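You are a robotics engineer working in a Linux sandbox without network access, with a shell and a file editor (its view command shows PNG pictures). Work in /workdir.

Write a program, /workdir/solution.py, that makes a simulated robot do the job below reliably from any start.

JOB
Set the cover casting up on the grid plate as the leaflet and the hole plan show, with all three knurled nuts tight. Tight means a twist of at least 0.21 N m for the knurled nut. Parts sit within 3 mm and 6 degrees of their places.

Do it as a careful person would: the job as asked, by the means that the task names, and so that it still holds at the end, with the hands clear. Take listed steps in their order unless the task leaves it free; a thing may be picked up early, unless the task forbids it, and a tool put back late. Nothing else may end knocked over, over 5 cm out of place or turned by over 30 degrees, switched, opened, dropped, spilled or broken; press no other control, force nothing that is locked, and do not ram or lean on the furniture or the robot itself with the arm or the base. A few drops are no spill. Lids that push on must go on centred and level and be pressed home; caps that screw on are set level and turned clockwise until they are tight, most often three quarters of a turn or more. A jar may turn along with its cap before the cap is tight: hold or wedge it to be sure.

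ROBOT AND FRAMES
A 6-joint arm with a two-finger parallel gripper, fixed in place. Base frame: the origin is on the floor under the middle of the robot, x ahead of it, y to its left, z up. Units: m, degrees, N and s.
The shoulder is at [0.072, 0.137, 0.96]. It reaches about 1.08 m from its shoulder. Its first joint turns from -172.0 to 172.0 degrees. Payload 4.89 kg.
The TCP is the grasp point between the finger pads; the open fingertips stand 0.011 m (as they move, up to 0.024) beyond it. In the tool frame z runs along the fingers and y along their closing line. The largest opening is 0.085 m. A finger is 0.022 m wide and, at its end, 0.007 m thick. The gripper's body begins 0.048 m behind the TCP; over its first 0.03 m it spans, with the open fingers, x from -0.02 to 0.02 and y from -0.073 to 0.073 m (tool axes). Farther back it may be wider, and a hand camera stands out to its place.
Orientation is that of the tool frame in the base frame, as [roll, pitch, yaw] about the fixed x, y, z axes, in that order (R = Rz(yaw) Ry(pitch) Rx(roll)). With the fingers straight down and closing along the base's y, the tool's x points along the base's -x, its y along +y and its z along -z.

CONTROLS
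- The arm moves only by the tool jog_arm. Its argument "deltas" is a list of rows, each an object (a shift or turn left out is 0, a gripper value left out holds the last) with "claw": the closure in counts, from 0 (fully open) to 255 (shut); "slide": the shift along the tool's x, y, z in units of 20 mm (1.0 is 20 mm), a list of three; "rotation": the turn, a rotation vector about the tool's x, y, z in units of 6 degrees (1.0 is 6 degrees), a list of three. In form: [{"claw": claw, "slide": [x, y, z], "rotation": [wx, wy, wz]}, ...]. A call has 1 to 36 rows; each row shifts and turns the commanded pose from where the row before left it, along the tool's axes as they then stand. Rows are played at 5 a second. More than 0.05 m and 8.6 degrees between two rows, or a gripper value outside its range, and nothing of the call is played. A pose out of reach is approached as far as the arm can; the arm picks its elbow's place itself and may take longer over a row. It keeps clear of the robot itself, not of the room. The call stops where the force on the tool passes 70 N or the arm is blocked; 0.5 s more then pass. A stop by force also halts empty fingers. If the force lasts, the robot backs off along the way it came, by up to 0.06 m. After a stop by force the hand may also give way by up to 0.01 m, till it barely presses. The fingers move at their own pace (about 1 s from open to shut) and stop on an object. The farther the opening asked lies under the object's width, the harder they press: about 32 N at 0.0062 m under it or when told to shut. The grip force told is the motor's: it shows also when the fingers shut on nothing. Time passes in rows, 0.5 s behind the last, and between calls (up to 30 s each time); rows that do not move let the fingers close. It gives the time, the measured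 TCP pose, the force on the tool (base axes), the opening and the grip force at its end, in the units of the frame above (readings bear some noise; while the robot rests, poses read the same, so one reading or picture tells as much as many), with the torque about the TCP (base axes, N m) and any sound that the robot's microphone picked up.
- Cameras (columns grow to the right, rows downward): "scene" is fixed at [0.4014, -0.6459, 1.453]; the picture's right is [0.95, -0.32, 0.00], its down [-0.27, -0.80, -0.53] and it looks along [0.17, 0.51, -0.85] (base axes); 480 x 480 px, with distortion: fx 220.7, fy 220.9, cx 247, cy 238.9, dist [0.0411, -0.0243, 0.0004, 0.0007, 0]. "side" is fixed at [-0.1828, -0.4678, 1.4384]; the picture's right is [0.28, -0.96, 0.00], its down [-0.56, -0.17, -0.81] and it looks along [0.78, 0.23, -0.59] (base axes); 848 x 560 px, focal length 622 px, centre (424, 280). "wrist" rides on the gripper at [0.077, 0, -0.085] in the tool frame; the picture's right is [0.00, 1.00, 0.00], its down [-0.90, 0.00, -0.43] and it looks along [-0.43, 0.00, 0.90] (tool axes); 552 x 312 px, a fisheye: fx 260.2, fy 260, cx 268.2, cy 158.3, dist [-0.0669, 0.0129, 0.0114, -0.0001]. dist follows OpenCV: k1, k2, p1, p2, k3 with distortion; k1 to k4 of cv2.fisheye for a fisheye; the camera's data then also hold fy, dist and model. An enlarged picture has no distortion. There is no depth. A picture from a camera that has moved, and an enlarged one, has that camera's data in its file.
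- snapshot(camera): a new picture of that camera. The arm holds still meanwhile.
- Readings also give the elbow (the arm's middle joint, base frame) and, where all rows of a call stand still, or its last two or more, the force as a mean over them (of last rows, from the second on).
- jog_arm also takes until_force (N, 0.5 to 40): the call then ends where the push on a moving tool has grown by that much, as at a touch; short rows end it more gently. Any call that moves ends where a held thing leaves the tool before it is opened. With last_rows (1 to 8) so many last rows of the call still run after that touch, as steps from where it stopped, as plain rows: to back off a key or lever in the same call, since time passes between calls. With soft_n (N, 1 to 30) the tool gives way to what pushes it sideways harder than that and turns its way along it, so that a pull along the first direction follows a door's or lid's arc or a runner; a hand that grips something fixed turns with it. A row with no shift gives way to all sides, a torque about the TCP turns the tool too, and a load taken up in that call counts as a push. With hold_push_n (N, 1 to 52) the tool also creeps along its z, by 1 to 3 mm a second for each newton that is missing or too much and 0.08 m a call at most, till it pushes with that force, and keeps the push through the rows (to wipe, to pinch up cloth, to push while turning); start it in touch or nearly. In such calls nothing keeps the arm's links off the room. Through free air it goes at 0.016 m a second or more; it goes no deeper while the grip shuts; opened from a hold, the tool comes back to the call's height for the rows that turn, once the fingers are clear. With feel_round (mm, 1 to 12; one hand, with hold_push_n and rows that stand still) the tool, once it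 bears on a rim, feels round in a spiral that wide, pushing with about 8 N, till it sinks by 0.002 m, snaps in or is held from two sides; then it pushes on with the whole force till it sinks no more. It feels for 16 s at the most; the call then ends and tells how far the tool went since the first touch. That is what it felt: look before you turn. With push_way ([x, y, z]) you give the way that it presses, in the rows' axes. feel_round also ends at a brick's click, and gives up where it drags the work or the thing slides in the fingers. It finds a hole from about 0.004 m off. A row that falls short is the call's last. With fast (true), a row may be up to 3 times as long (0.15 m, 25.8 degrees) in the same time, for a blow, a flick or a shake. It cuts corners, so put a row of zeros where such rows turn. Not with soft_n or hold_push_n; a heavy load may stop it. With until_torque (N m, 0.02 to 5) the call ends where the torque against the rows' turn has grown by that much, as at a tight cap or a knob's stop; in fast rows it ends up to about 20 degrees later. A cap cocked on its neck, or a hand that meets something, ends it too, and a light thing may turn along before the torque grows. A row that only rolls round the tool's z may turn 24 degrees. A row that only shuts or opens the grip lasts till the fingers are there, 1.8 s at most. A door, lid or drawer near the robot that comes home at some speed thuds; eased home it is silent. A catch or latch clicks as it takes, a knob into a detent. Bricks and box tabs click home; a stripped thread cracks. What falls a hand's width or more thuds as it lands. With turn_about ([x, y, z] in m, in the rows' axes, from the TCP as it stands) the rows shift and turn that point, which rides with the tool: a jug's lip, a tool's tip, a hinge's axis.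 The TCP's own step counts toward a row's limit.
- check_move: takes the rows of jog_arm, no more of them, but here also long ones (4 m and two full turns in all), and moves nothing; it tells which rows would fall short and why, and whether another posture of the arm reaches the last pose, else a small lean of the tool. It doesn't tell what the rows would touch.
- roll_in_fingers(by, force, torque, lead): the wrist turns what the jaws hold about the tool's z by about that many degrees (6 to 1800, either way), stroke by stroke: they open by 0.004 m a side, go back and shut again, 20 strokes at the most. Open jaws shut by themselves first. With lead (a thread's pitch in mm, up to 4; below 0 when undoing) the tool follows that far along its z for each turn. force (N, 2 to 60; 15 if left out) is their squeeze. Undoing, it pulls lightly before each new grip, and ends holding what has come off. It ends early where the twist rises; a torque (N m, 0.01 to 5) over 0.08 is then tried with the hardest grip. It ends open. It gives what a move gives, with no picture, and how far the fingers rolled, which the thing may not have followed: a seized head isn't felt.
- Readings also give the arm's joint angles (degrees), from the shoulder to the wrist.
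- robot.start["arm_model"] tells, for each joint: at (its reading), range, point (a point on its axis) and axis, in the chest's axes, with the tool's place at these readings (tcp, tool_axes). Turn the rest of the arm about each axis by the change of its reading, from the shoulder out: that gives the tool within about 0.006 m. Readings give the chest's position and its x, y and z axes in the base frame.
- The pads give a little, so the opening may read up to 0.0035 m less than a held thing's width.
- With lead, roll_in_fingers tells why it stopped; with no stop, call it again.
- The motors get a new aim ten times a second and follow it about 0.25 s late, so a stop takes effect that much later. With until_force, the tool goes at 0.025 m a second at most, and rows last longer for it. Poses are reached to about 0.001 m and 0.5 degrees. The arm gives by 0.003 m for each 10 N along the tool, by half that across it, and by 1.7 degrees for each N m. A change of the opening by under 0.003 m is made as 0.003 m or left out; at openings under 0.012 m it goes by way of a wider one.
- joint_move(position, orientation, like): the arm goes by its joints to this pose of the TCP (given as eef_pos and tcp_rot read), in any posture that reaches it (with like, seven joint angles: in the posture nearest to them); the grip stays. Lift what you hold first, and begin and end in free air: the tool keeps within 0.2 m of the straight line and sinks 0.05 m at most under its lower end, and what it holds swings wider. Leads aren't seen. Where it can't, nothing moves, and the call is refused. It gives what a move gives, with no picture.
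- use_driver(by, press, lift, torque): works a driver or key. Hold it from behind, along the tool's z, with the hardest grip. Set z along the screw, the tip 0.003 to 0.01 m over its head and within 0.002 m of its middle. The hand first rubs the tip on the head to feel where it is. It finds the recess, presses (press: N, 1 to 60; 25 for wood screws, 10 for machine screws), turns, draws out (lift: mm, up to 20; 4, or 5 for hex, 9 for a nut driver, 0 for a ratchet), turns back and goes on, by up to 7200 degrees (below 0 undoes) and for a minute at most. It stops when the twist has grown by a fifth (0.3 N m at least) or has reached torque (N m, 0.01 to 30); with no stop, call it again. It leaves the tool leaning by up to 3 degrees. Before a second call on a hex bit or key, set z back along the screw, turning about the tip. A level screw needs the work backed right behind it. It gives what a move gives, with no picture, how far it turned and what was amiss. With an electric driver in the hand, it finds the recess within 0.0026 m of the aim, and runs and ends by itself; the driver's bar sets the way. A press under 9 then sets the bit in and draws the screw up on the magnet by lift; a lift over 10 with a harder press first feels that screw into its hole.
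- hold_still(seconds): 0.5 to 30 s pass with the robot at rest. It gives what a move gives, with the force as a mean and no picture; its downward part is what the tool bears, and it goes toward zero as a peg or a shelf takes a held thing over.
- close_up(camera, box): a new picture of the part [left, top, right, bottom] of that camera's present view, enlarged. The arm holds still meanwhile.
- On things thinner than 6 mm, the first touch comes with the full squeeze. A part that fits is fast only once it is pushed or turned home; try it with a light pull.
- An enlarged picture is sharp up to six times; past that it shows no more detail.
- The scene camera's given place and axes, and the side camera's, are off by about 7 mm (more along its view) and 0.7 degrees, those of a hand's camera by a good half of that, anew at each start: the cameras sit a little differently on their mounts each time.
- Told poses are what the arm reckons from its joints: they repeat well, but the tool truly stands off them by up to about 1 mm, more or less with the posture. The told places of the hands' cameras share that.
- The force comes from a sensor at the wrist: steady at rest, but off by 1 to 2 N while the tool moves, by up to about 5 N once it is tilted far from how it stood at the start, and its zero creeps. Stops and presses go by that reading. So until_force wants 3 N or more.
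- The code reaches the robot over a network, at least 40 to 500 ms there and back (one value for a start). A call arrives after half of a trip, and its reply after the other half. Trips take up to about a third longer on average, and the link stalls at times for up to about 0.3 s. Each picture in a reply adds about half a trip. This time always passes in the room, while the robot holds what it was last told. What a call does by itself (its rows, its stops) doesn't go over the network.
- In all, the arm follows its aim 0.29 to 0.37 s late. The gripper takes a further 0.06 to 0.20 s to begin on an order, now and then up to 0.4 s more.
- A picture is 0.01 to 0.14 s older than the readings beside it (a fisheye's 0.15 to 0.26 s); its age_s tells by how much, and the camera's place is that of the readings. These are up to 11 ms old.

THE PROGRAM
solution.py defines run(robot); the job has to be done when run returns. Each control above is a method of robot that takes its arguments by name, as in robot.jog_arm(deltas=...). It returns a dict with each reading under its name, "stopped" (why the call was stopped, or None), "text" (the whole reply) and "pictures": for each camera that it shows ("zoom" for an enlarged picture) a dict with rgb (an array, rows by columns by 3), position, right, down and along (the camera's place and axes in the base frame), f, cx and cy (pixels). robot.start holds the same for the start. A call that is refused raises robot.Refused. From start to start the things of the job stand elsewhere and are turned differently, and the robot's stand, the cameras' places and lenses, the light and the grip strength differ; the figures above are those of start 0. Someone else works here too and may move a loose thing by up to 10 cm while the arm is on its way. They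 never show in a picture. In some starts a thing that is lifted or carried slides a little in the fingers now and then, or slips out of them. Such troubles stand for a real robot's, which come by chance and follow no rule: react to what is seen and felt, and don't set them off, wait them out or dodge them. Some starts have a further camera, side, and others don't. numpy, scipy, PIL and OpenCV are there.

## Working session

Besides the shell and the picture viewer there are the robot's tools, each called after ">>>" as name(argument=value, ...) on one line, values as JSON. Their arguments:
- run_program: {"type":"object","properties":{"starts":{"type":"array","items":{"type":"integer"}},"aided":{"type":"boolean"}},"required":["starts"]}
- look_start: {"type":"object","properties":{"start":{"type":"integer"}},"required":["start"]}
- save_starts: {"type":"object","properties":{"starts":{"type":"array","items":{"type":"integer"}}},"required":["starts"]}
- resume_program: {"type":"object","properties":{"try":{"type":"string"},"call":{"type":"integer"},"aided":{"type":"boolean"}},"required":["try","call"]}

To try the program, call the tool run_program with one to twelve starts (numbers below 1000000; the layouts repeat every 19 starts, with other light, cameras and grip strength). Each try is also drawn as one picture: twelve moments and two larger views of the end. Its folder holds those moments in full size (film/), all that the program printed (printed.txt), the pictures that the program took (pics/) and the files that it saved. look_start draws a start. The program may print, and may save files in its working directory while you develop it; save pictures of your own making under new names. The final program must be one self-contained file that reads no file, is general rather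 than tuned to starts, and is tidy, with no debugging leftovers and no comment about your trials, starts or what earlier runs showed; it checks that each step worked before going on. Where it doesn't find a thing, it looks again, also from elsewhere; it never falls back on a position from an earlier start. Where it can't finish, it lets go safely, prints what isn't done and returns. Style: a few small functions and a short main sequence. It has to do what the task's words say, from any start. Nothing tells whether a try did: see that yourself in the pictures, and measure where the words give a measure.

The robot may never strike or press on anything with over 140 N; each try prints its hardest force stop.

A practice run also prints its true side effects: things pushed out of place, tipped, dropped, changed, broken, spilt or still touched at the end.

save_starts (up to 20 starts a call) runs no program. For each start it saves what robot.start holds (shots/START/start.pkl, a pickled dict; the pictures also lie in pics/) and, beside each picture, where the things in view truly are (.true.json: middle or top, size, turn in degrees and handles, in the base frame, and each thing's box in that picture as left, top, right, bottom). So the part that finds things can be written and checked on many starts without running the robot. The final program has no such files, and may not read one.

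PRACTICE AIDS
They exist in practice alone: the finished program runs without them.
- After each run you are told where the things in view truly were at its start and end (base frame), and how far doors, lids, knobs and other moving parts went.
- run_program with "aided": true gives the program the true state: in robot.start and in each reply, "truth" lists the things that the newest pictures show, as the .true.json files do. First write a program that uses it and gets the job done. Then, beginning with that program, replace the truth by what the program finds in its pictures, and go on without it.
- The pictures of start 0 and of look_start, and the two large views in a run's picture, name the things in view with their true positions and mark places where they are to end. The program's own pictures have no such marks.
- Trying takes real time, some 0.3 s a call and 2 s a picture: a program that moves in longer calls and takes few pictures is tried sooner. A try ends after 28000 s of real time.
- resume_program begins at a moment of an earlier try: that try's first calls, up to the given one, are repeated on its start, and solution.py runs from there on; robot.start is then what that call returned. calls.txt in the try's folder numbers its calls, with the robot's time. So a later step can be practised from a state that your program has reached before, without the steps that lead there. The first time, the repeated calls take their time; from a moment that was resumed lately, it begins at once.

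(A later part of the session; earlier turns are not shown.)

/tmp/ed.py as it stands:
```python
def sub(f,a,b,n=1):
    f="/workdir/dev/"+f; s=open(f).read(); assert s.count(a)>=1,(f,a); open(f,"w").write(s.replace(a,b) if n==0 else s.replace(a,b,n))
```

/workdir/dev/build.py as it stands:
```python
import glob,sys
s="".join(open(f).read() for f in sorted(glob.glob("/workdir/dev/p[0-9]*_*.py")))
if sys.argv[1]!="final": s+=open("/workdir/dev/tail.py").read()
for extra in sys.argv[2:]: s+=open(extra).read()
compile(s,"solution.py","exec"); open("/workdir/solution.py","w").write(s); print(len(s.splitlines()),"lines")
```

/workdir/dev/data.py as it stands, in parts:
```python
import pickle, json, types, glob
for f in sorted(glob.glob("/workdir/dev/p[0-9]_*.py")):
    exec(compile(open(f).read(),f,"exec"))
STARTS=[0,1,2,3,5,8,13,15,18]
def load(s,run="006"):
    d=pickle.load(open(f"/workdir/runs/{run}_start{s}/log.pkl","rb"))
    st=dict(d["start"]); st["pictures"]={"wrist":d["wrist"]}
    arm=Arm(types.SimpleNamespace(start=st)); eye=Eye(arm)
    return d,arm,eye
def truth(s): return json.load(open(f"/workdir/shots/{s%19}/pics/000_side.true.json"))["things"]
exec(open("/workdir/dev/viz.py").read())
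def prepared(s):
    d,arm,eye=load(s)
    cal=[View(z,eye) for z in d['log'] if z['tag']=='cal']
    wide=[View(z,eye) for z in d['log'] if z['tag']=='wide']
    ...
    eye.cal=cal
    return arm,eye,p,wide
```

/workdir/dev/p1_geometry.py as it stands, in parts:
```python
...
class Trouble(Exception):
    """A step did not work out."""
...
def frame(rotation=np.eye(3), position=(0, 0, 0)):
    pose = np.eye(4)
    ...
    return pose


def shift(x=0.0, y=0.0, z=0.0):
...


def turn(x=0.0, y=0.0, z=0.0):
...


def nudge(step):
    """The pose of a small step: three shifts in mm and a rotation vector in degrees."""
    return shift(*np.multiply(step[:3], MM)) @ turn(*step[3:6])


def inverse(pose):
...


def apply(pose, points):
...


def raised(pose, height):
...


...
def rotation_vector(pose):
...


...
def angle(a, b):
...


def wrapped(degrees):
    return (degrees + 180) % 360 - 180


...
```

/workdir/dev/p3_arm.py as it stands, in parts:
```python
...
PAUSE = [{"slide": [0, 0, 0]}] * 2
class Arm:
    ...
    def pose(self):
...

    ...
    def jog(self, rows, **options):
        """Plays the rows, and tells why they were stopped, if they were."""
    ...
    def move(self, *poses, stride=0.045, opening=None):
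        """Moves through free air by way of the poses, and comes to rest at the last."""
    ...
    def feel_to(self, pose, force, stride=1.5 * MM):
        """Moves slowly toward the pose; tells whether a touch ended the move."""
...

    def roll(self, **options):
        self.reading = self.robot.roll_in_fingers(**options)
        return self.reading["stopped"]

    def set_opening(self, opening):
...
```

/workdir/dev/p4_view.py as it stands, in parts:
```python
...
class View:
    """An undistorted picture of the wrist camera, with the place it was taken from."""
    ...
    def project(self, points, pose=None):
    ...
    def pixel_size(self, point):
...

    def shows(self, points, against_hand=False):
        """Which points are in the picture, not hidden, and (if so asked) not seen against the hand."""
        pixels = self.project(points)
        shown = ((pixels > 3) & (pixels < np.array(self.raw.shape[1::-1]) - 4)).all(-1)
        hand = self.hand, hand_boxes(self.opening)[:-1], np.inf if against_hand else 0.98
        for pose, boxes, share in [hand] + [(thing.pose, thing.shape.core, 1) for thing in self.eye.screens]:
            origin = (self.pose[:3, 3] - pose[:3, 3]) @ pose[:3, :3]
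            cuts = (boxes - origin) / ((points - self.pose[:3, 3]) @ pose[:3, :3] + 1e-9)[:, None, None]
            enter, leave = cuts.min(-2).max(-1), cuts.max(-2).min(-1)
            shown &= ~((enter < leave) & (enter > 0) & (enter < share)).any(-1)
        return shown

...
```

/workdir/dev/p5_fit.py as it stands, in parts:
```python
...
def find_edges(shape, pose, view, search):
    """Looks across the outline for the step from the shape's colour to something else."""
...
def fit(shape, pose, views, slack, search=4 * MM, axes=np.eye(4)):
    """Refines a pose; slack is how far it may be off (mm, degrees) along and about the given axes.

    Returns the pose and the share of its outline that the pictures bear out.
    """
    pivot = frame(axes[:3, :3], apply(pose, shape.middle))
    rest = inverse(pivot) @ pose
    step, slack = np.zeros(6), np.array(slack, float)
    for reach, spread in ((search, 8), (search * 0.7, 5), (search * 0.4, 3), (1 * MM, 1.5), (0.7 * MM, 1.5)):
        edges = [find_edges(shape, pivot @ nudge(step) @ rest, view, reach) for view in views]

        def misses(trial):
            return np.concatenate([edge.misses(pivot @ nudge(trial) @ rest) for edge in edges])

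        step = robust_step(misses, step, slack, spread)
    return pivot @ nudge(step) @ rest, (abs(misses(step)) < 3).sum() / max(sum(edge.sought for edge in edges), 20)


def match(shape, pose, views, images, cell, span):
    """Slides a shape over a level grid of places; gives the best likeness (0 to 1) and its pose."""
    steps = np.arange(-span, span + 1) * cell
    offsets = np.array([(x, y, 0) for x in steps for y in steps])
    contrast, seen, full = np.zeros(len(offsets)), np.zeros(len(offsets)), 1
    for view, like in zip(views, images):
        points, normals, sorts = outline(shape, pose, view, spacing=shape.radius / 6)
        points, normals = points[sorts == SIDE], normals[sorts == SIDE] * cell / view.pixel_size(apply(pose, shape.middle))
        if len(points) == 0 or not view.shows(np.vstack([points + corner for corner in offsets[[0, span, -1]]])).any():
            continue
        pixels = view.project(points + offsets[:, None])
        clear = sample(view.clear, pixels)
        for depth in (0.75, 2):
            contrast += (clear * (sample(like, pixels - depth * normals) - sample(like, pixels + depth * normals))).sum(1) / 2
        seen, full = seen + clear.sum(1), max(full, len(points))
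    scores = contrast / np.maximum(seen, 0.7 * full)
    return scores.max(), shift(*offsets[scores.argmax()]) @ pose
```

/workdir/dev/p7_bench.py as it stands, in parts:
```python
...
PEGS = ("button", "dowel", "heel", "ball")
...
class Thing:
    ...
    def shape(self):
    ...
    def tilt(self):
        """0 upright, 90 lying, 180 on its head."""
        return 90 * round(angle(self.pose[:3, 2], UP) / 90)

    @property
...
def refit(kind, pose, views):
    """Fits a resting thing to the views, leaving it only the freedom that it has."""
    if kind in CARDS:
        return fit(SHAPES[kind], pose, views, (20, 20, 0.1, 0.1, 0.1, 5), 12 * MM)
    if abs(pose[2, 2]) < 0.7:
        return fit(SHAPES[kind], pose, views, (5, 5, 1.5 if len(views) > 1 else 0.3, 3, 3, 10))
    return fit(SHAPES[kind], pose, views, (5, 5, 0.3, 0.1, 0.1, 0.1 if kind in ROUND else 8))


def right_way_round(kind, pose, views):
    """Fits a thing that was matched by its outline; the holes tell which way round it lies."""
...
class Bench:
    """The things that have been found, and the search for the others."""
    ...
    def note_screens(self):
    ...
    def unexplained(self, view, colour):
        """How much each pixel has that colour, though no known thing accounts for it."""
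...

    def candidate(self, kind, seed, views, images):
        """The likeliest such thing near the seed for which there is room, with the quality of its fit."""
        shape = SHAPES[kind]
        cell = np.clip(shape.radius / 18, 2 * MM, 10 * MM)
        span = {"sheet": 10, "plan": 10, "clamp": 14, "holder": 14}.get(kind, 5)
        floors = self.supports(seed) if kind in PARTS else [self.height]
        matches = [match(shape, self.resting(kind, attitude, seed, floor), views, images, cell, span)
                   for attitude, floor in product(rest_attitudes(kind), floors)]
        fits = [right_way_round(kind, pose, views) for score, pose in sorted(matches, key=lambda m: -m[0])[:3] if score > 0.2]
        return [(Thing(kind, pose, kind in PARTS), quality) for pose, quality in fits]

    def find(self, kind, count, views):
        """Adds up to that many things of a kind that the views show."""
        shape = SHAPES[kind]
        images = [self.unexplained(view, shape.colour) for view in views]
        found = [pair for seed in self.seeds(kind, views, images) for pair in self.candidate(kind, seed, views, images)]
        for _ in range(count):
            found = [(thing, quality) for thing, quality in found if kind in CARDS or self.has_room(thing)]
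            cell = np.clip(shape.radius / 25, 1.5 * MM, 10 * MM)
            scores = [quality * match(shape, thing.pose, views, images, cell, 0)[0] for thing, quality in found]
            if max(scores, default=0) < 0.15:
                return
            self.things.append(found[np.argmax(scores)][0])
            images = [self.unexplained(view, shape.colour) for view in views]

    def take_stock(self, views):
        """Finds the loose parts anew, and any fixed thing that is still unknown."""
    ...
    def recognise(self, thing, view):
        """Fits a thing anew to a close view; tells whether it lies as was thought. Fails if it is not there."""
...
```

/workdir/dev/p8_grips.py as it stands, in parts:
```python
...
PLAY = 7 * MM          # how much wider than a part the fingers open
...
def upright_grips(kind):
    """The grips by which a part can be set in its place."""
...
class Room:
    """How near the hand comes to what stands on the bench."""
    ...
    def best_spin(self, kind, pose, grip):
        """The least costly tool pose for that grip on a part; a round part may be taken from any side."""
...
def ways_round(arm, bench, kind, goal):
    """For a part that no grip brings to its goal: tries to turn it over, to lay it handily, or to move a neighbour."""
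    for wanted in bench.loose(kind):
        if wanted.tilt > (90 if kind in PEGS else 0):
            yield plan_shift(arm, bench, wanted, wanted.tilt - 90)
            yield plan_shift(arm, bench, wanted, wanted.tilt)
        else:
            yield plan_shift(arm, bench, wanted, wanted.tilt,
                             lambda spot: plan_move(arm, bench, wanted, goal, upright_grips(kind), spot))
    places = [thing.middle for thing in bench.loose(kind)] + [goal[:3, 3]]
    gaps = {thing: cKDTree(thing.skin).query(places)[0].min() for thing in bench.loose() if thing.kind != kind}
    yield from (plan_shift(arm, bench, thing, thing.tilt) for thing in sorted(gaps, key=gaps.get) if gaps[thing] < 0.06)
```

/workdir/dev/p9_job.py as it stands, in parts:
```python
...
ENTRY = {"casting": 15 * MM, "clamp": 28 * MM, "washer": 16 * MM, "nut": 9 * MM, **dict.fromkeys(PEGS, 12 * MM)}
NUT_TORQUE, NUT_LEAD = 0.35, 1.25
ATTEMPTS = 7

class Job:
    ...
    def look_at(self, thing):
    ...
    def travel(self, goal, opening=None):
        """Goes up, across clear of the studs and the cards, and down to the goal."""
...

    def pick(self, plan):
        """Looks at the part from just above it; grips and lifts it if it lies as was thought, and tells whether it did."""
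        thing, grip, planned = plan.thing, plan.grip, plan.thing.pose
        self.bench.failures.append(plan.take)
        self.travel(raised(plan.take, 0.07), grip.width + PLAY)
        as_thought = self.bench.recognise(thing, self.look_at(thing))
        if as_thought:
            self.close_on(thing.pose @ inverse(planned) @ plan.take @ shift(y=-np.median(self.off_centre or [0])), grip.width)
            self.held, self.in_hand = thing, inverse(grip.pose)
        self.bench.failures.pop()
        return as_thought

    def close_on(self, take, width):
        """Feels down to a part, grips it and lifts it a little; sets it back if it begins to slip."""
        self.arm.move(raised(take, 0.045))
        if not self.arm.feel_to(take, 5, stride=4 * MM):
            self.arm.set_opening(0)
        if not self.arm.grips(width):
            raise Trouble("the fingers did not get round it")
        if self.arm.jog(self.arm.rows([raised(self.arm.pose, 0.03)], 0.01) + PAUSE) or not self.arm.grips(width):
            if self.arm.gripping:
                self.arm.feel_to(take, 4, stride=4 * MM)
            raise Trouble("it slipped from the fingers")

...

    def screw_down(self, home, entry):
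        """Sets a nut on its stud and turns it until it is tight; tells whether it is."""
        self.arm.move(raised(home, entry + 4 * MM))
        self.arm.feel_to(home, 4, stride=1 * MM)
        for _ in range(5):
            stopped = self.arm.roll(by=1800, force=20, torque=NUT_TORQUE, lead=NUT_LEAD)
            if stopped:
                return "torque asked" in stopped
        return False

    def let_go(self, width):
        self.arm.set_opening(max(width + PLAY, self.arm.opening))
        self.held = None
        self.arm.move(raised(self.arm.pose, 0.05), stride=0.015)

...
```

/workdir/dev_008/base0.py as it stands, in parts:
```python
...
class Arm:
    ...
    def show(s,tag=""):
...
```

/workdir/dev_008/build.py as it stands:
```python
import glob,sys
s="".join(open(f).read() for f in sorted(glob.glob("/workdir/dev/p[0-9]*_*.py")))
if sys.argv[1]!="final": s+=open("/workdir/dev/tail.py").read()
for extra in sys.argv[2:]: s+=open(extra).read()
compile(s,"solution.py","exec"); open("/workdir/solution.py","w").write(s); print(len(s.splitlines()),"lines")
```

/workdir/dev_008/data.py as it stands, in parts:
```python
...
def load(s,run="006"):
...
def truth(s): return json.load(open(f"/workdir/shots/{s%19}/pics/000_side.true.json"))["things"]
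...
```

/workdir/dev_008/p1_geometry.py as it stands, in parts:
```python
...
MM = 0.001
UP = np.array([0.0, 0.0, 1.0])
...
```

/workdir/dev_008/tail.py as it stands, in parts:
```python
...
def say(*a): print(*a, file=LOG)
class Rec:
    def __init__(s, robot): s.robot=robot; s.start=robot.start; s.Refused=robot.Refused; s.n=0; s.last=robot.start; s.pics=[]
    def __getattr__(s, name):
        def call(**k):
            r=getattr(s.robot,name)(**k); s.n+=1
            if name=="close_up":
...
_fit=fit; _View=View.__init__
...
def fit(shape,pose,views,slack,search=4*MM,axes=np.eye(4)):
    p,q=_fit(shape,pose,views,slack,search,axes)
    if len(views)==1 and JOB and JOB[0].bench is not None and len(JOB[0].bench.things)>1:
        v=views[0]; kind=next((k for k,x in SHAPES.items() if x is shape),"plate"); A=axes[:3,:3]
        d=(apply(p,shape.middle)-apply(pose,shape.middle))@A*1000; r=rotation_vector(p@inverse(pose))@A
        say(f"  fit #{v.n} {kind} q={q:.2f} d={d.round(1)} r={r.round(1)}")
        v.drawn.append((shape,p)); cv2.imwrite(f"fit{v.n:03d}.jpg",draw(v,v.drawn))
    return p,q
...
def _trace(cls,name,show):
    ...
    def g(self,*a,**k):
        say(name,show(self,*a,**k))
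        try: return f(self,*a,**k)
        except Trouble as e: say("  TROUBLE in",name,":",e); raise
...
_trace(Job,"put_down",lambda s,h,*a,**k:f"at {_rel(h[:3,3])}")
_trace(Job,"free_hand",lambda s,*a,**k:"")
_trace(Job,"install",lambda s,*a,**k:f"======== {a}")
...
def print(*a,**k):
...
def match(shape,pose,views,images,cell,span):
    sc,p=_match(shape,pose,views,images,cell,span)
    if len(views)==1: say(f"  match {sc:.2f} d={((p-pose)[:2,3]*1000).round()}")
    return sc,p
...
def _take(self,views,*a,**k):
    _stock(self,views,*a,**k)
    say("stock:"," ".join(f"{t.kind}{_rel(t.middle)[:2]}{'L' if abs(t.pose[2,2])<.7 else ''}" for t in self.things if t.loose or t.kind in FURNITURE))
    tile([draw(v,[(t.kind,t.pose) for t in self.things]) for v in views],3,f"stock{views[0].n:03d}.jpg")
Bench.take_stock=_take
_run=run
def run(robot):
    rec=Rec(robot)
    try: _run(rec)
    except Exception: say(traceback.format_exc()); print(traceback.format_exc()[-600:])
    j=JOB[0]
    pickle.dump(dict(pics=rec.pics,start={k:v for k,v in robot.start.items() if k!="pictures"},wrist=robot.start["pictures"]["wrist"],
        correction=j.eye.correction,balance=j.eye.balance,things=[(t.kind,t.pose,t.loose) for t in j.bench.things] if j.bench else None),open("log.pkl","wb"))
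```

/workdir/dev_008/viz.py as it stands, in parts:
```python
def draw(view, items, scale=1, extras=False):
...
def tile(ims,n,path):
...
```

```bash
cd /workdir/dev; python3 - <<'E'
exec(open("/tmp/ed.py").read())
s=open("p9_job.py").read()
a=s.index("    def pick"); b=s.index("    def close_on")
s=s[:a]+'''    def pick(self, plan):
        """Looks at the part from just above it; takes it if it lies as was thought, and tells whether it did."""
        thing, grip = plan.thing, plan.grip
        approach = inverse(thing.pose) @ plan.take @ shift(y=-np.median(self.off_centre or [0]))
        try:
            self.travel(raised(plan.take, 0.07), grip.width + PLAY)
            if not self.bench.recognise(thing, self.look_at(thing)):
                return False
            self.close_on(thing.pose @ approach, grip.width)
        except Trouble:
            self.bench.failures.append(plan.take)
            raise
        self.held, self.in_hand = thing, inverse(grip.pose)
        return True

'''+s[b:]
a=s.index("    def screw_down"); b=s.index("    def let_go")
s=s[:a]+'''    def screw_down(self, home, entry):
        """Sets a nut on its stud and turns it until it is tight; takes it off again if it binds early."""
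        if np.linalg.norm(self.in_hand[:2, 3]) > 3.5 * MM or angle(self.in_hand[:3, 2], -UP) > 4:
            raise Trouble("the nut has slid in the fingers")
        self.arm.move(raised(home, entry + 4 * MM))
        self.arm.feel_to(home, 4, stride=1 * MM)
        rolled, stopped = self.arm.roll(2 * NUT_RUN, force=20, torque=NUT_TORQUE, lead=NUT_LEAD)
        if "torque asked" in stopped and rolled > 0.75 * NUT_RUN:
            return True
        self.arm.roll(-rolled - 720, force=30, lead=-NUT_LEAD)
        return False

'''+s[b:]
s=s.replace('''NUT_TORQUE, NUT_LEAD = 0.35, 1.25
''','''NUT_TORQUE = 0.35   # N m, well over the 0.21 asked for
NUT_LEAD = 1.25     # mm
NUT_RUN = 2160      # degrees from the stud's end to the washer
''')
open("p9_job.py","w").write(s)
sub("p3_arm.py",'''    def roll(self, **options):
        self.reading = self.robot.roll_in_fingers(**options)
        return self.reading["stopped"]
''','''    def roll(self, degrees, **options):
        """Turns what the fingers are round by up to that much; gives how far it went and why it stopped."""
        rolled, stopped = 0, ""
        while not stopped and rolled < abs(degrees) - 30:
            self.reading = self.robot.roll_in_fingers(by=float(np.sign(degrees) * min(abs(degrees) - rolled, 1800)), **options)
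            rolled, stopped = rolled + max(abs(self.reading["fingers rolled"]), 90), self.reading["stopped"] or ""
        return rolled, stopped
''')
sub("tail.py",'''    p,q=_fit(shape,pose,views,slack,search,axes)
''','''    p,q=_fit(shape,pose,views,slack,search,axes)
    if QUIET: return p,q
''')
sub("tail.py",'''        v.drawn.append((shape,p))''','''        FITS.append((v.n,kind,pose,slack,search,axes,p,q,STAGE[0],[(t.kind,t.pose,t.loose) for t in JOB[0].bench.things]))
        v.drawn.append((shape,p))''')
sub("tail.py",'''JOB=[];''','''FITS=[]; QUIET=[]; STAGE=[""]
_cand=Bench.candidate
def _candidate(self,kind,seed,views,images):
    QUIET.append(1); r=_cand(self,kind,seed,views,images); QUIET.pop()
    if len(views)==1: say("  rivals",[(t.tilt,round(float(q),2)) for t,q in r])
    return r
Bench.candidate=_candidate
JOB=[];''')
sub("tail.py",'''        say(name,show(self,*a,**k))
''','''        say(name,show(self,*a,**k)); STAGE[0]=name
''')
sub("tail.py","if len(views)==1: say(f\"  match","if len(views)==1 and not QUIET: say(f\"  match")
sub("tail.py","{'L' if abs(t.pose[2,2])<.7 else ''}","{ {0:'',90:'L',180:'HEAD'}[t.tilt]}")
sub("tail.py","dict(pics=rec.pics,","dict(pics=rec.pics,fits=FITS,")
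sub("tail.py",'''_trace(Job,"free_hand"''','''_trace(Job,"is_home",lambda s,*a,**k:"")
_trace(Job,"free_hand"''')
sub("tail.py","    try: _run(rec)\n","    try: _run(rec); AFTER(JOB[0])\n")
sub("tail.py","_run=run\n","_run=run\ndef AFTER(job): pass\n")
E
cat > x_tight.py <<'E'

def AFTER(job):
    arm=job.arm
    for nut in [t for t in job.bench.things if t.kind=="nut" and not t.loose]:
        grip=upright_grips("nut")[0]; tool=Room(arm,job.bench,without=nut).best_spin("nut",nut.pose,grip)[1]
        job.travel(raised(tool,0.04),0.036); arm.feel_to(tool,5,4*MM); arm.set_opening(0); a=arm.pose; t0=arm.reading["torque"][2]; out=[]
        for _ in range(8):
            arm.jog([{"rotation":[0,0,0.6/6]}]+PAUSE); tq=arm.reading["torque"][2]-t0
            out.append((round(float(rotation_vector(inverse(a)@arm.pose)[2]),1),round(tq,2)))
            if abs(tq)>0.26: break
        print("twist test",out); job.let_go(0.029)
E
grep -n "fingers rolled" ../runs/008_start5/log.txt | head -2; python3 - <<'E'
import pickle
E
python3 build.py dev x_tight.py; cat t_plan.py
```

```text
338:      ['fingers rolled: 1050.0', 'strokes: 7']
340:      ['fingers rolled: 900.0', 'strokes: 6']
1384 lines
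import sys,time,os
exec(open("/workdir/dev/data.py").read())
def surveyed(s):
    arm,eye,plate,views=prepared(s); b=Bench(plate); b.find_top(views); f=f"/tmp/bench{s}.pkl"
    if os.path.exists(f): b.things=[Thing(*t) for t in pickle.load(open(f,"rb"))]
    else:
        b.take_stock(views)
        pickle.dump([(t.kind,t.pose,t.loose) for t in b.things],open(f,"wb"))
    return arm,eye,b,views
if __name__=="__main__":
  for s in [int(a) for a in sys.argv[1:]]:
    arm,eye,b,views=surveyed(s); out=[]; t0=time.time()
    rel=lambda p:np.round(apply(inverse(b.plate),p)*1000)
    for kind,name,h,yaw in STEPS:
        goal=b.plate@shift(*np.multiply([*grid_place(name).values(), h], MM)) @ turn(z=yaw)
        for _ in range(4):
            plans=[p for p in (plan_move(arm,b,t,goal,upright_grips(kind)) for t in b.loose(kind)) if p]
            if plans:
                p=min(plans,key=lambda p:p.cost); t=p.thing
                if p.cost>3.5: out.append(f"{kind}:{p.cost:.1f}/{angle(p.take[:3,2],-UP):.0f}")
                break
            p=plan_room(arm,b,kind,goal)
            if p is None: out.append(f"**{kind} NONE**"); t=b.loose(kind)[0]; break
            f=rel(p.thing.middle); p.thing.pose=p.put@inverse(p.grip.pose)
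            out.append(f"[shift {p.thing.kind} {f}->{rel(p.thing.middle)} axis {heading((inverse(b.plate)@p.thing.pose)[:3,2]):.0f} w{p.grip.width*1000:.0f} cost {p.cost:.1f}]")
        t.pose,t.loose=goal,False
    print(s,len(b.things),f"{time.time()-t0:.0f}s"," ".join(out))
```

```bash
cd /workdir/dev; python3 - <<'E'
exec(open("/tmp/ed.py").read())
sub("tail.py",'''            s.last=r
''','''            s.last=r
            if name=="roll_in_fingers" and "fingers rolled" not in r:
                say("NO KEY",list(r)); r["fingers rolled"]=float(r["text"].split("fingers rolled:")[1].split()[0])
''')
E
cat >> data.py <<'E'
def setup(s,run):
    d,arm,eye=load(s,run); eye.correction=d["correction"]; eye.balance=d["balance"]
    b=Bench(d["things"][0][1],eye)
    def view(n):
        _,z,w=next(p for p in d["pics"] if p[0]==n); v=View(z,eye); v.opening=w if w is not None else 0.085; v.n=n; return v
    return d,arm,eye,b,view
def stock_views(d,s,run,k=0):
    first=sorted(int(f[-7:-4]) for f in glob.glob(f"/workdir/runs/{run}_start{s}/stock*.jpg"))[k]
    ns=[p[0] for p in d["pics"] if p[0]>=first]; out=[ns[0]]
    for n in ns[1:]:
        z=next(p[1] for p in d["pics"] if p[0]==n)
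        if z["position"][2]<1.05: break
        out.append(n)
    return out
E
cat > t_survey.py <<'E'
import sys,time,os
os.environ["OMP_NUM_THREADS"]="1"; os.environ["OPENBLAS_NUM_THREADS"]="1"
exec(open("/workdir/dev/data.py").read())
NAMES={"rest button":"button","bullet dowel":"dowel","heel post":"heel","probe ball post":"ball","cover casting":"casting","strap clamp":"clamp","thick washer":"washer"}
def one(a):
    run,s=a.split(":"); s=int(s); out=[]
    d,arm,eye,b,view=setup(s,run); views=[view(n) for n in stock_views(d,s,run)]; t0=time.time()
    b.take_stock(views); plate=b.plate
    pickle.dump([(t.kind,t.pose,t.loose) for t in b.things],open(f"/tmp/bench{s}.pkl","wb"))
    out.append(f"start {s} {time.time()-t0:.0f}s n={len(b.things)}")
    tr=truth(s)
    for th in b.things[1:]:
        c=[(np.linalg.norm(np.array(t['centre'])-th.middle),t) for t in tr if NAMES.get(t['name'])==th.kind]
        e=min(c,key=lambda x:x[0]) if c else None
        bad=e is not None and (e[0]>0.0035 or abs(e[1]['tilt']-th.tilt)>20)
        if bad or (th.kind=="nut" and th.tilt): out.append(f"    {th.kind} {np.round(apply(inverse(plate),th.middle)*1000)} tilt {th.tilt} "+(f"{e[1]['tilt']} err {np.round((th.middle-e[1]['centre'])*1000,1)}" if e else ""))
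    tile([draw(v,[(t.kind,t.pose) for t in b.things],1,False) for v in views],3,f"/workdir/v/s{s}.png")
    return "\n".join(out)
if __name__=="__main__":
    import multiprocessing as mp
    with mp.Pool(os.cpu_count()) as p:
        for r in p.imap(one,sys.argv[1:]): print(r)
E
nproc; ls ../shots; time python3 t_survey.py 008:{0,1,2,3,4,5,8,13,15} 007:18
```

```text
2
0
1
10
11
12
13
14
15
16
17
18
2
3
4
5
6
7
8
9
start 0 52s n=24
start 1 63s n=24
start 2 52s n=24
start 3 47s n=24
    nut [413. 143.  -9.] tilt 90 
start 4 48s n=24
start 5 44s n=24
    nut [481. 135. -11.] tilt 90 
start 8 65s n=24
start 13 54s n=24
    nut [457.  47.  -8.] tilt 90 
start 15 58s n=24
start 18 59s n=24
real	4m39.789s
user	8m35.611s
sys	0m5.532s
```

```bash
cd /workdir/dev; cat > /tmp/t3.py <<'E'
exec(open("/workdir/dev/data.py").read())
for s in (3,5,13):
    d,arm,eye,b,view=setup(s,"008"); views=[view(n) for n in stock_views(d,s,"008")]
    b.things=[Thing(*t) for t in pickle.load(open(f"/tmp/bench{s}.pkl","rb"))]
    nuts=[t for t in b.things if t.kind=="nut"]; b.things=[t for t in b.things if t.kind!="nut"]; b.note_screens()
    images=[b.unexplained(v,"brass") for v in views]
    for n in nuts:
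        print(s,[(t.tilt,round(float(q),2),round(float(match(t.shape,t.pose,views,images,1.5*MM,0)[0]),2)) for t,q in b.candidate("nut",n.middle,views,images)])
import cProfile,pstats
b=Bench(b.plate,eye); pr=cProfile.Profile(); pr.enable(); b.take_stock(views); pr.disable(); pstats.Stats(pr).sort_stats("cumtime").print_stats(22)
E
python3 /tmp/t3.py | cut -c1-150
```

```text
3 [(0, 0.96, 0.77), (180, 0.55, 0.63), (90, 0.7, 0.65)]
3 [(0, 0.87, 0.81), (90, 0.71, 0.68), (90, 0.72, 0.73)]
3 [(90, 0.68, 0.71), (90, 0.66, 0.7), (90, 0.75, 0.76)]
5 [(0, 0.89, 0.79), (90, 0.72, 0.7), (90, 0.77, 0.62)]
5 [(0, 0.83, 0.77), (180, 0.59, 0.54), (90, 0.68, 0.57)]
5 [(90, 0.71, 0.66), (90, 0.71, 0.73), (90, 0.64, 0.73)]
13 [(0, 0.9, 0.77), (90, 0.64, 0.76), (180, 0.43, 0.57)]
13 [(0, 0.77, 0.87), (180, 0.6, 0.64), (90, 0.76, 0.8)]
13 [(0, 0.82, 0.72), (90, 0.64, 0.67), (90, 0.66, 0.75)]
         11136784 function calls (11109465 primitive calls) in 48.378 seconds

   Ordered by: cumulative time
   List reduced from 228 to 22 due to restriction <22>

   ncalls  tottime  percall  cumtime  percall filename:lineno(function)
        1    0.000    0.000   48.381   48.381 /workdir/dev/p7_bench.py:155(take_stock)
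       12    0.005    0.000   48.311    4.026 /workdir/dev/p7_bench.py:141(find)
       62    0.012    0.000   40.818    0.658 /workdir/dev/p7_bench.py:130(candidate)
63715/36413    0.056    0.000   24.376    0.001 {built-in method builtins.max}
      149    0.002    0.000   22.073    0.148 /workdir/dev/p7_bench.py:65(right_way_round)
      336    0.002    0.000   22.068    0.066 /workdir/dev/p7_bench.py:69(<genexpr>)
      187    0.003    0.000   22.056    0.118 /workdir/dev/p7_bench.py:56(refit)
      187    0.054    0.000   22.054    0.118 /workdir/dev/p5_fit.py:91(fit)
     1437    1.882    0.001   21.444    0.015 /workdir/dev/p5_fit.py:109(match)
    11860    1.444    0.000   15.202    0.001 /workdir/dev/p5_fit.py:21(outline)
     4675    0.595    0.000   11.589    0.002 /workdir/dev/p5_fit.py:55(find_edges)
    32899    2.374    0.000   10.233    0.000 /workdir/dev/p5_fit.py:7(rim)
      935    0.329    0.000   10.010    0.011 /workdir/dev/p5_fit.py:80(robust_step)
    26367    0.689    0.000    9.414    0.000 /workdir/dev/p5_fit.py:102(misses)
    11860    2.075    0.000    9.319    0.001 /workdir/dev/p4_view.py:31(shows)
   606937    8.524    0.000    8.524    0.000 {method 'reduce' of 'numpy.ufunc' objects}
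   209131    5.065    0.000    5.517    0.000 /workdir/dev/p4_view.py:17(project)
   136697    1.379    0.000    5.043    0.000 /workdir/dev/p1_geometry.py:40(nudge)
   131835    0.621    0.000    4.002    0.000 /workdir/dev/p5_fit.py:50(misses)
    83164    0.078    0.000    3.774    0.000 {method 'max' of 'numpy.ndarray' objects}
      282    0.001    0.000    3.757    0.013 /workdir/dev/p7_bench.py:96(has_room)
      282    0.002    0.000    3.755    0.013 {built-in method builtins.all}
```

```bash
cd /workdir/dev; python3 - <<'E'
exec(open("/tmp/ed.py").read())
sub("p7_bench.py",'''        return 90 * round(angle(self.pose[:3, 2], UP) / 90)
''','''        return tilt_of(self.pose)

    @property
    def upset(self):
        """Whether it has to be turned over before it can be set in its place."""
        return self.tilt > (90 if self.kind in PEGS else 0)
''')
sub("p7_bench.py",'''        """0 upright, 90 lying, 180 on its head."""
''','')
sub("p1_geometry.py",'''def wrapped(''','''def tilt_of(pose):
    """0 for upright, 90 for lying, 180 for on its head."""
    return 90 * round(angle(pose[:3, 2], UP) / 90)


def wrapped(''')
sub("p7_bench.py","if abs(pose[2, 2]) < 0.7:","if tilt_of(pose) == 90:")
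sub("p7_bench.py",'''        fits = [right_way_round(kind, pose, views) for score, pose in sorted(matches, key=lambda m: -m[0])[:3] if score > 0.2]
''','''        matches.sort(key=lambda result: -result[0])
        likely = [pose for score, pose in matches if score > max(0.2, 0.7 * matches[0][0])]
        fits = [right_way_round(kind, pose, views)
                for tilt in (0, 90, 180) for pose in [pose for pose in likely if tilt_of(pose) == tilt][:2]]
''')
sub("p7_bench.py",'''            scores = [quality * match(shape, thing.pose, views, images, cell, 0)[0] for thing, quality in found]
''','''            scores = [quality * match(shape, thing.pose, views, images, cell, 0)[0] * (0.85 if thing.upset else 1)
                      for thing, quality in found]
''')
sub("p7_bench.py",'''"""The likeliest such thing near the seed for which there is room, with the quality of its fit."""''','''"""The likeliest ways in which such a thing may lie near the seed, each with the quality of its fit."""''')
sub("p7_bench.py","def candidate(","def candidates(")
sub("p7_bench.py","self.candidate(","self.candidates(",0)
sub("tail.py","Bench.candidate","Bench.candidates",0)
sub("p8_grips.py","if wanted.tilt > (90 if kind in PEGS else 0):","if wanted.upset:")
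# cheaper fits
sub("p1_geometry.py",'''    return shift(*np.multiply(step[:3], MM)) @ turn(*step[3:6])''','''    return frame(cv2.Rodrigues(np.radians(step[3:6]))[0], np.multiply(step[:3], MM))''')
sub("p5_fit.py",'''        edges = [find_edges(shape, pivot @ nudge(step) @ rest, view, reach) for view in views]

        def misses(trial):
            return np.concatenate([edge.misses(pivot @ nudge(trial) @ rest) for edge in edges])
''','''        edges = [find_edges(shape, pivot @ nudge(step) @ rest, view, reach) for view in views]

        def misses(trial):
            moved = pivot @ nudge(trial) @ rest
            return np.concatenate([edge.misses(moved) for edge in edges])
''')
sub("p5_fit.py",'''    pivot = frame(axes[:3, :3], apply(pose, shape.middle))
''','''    views = [view for view in views if view.has_near(apply(pose, shape.middle), shape.radius)] or views[:1]
    pivot = frame(axes[:3, :3], apply(pose, shape.middle))
''')
sub("p5_fit.py",'''    for view, like in zip(views, images):
        points, normals, sorts''','''    for view, like in zip(views, images):
        if not view.has_near(apply(pose, shape.middle), shape.radius + span * cell):
            continue
        points, normals, sorts''')
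sub("p4_view.py",'''    def shows(self''','''    def has_near(self, point, radius):
        """Whether the picture may show anything within that radius of the point."""
        return (abs(self.project(point) - self.centre) < np.array(self.raw.shape[1::-1]) + radius / self.pixel_size(point)).all()

    def shows(self''')
sub("p4_view.py",'''        return (abs(self.project(point) - self.centre) < np.array(self.raw.shape[1::-1]) + radius / self.pixel_size(point)).all()
''','''        half = np.array(self.raw.shape[1::-1]) / 2
        return (abs(self.project(point) - half) < half + radius / self.pixel_size(point)).all()
''')
E
sed -i 's/b.candidate(/b.candidates(/' /tmp/t2.py /tmp/t3.py; time python3 t_survey.py 008:{0,1,2,3,4,5,8,13,15} 007:18
```

```text
start 0 38s n=24
start 1 38s n=24
start 2 28s n=24
start 3 32s n=24
start 4 27s n=24
start 5 31s n=24
start 8 24s n=24
start 13 24s n=24
start 15 24s n=24
start 18 25s n=24
real	2m33.679s
user	4m39.577s
sys	0m4.268s
```

```bash
cd /workdir/dev; python3 build.py dev x_tight.py
```

```text
1408 lines
```

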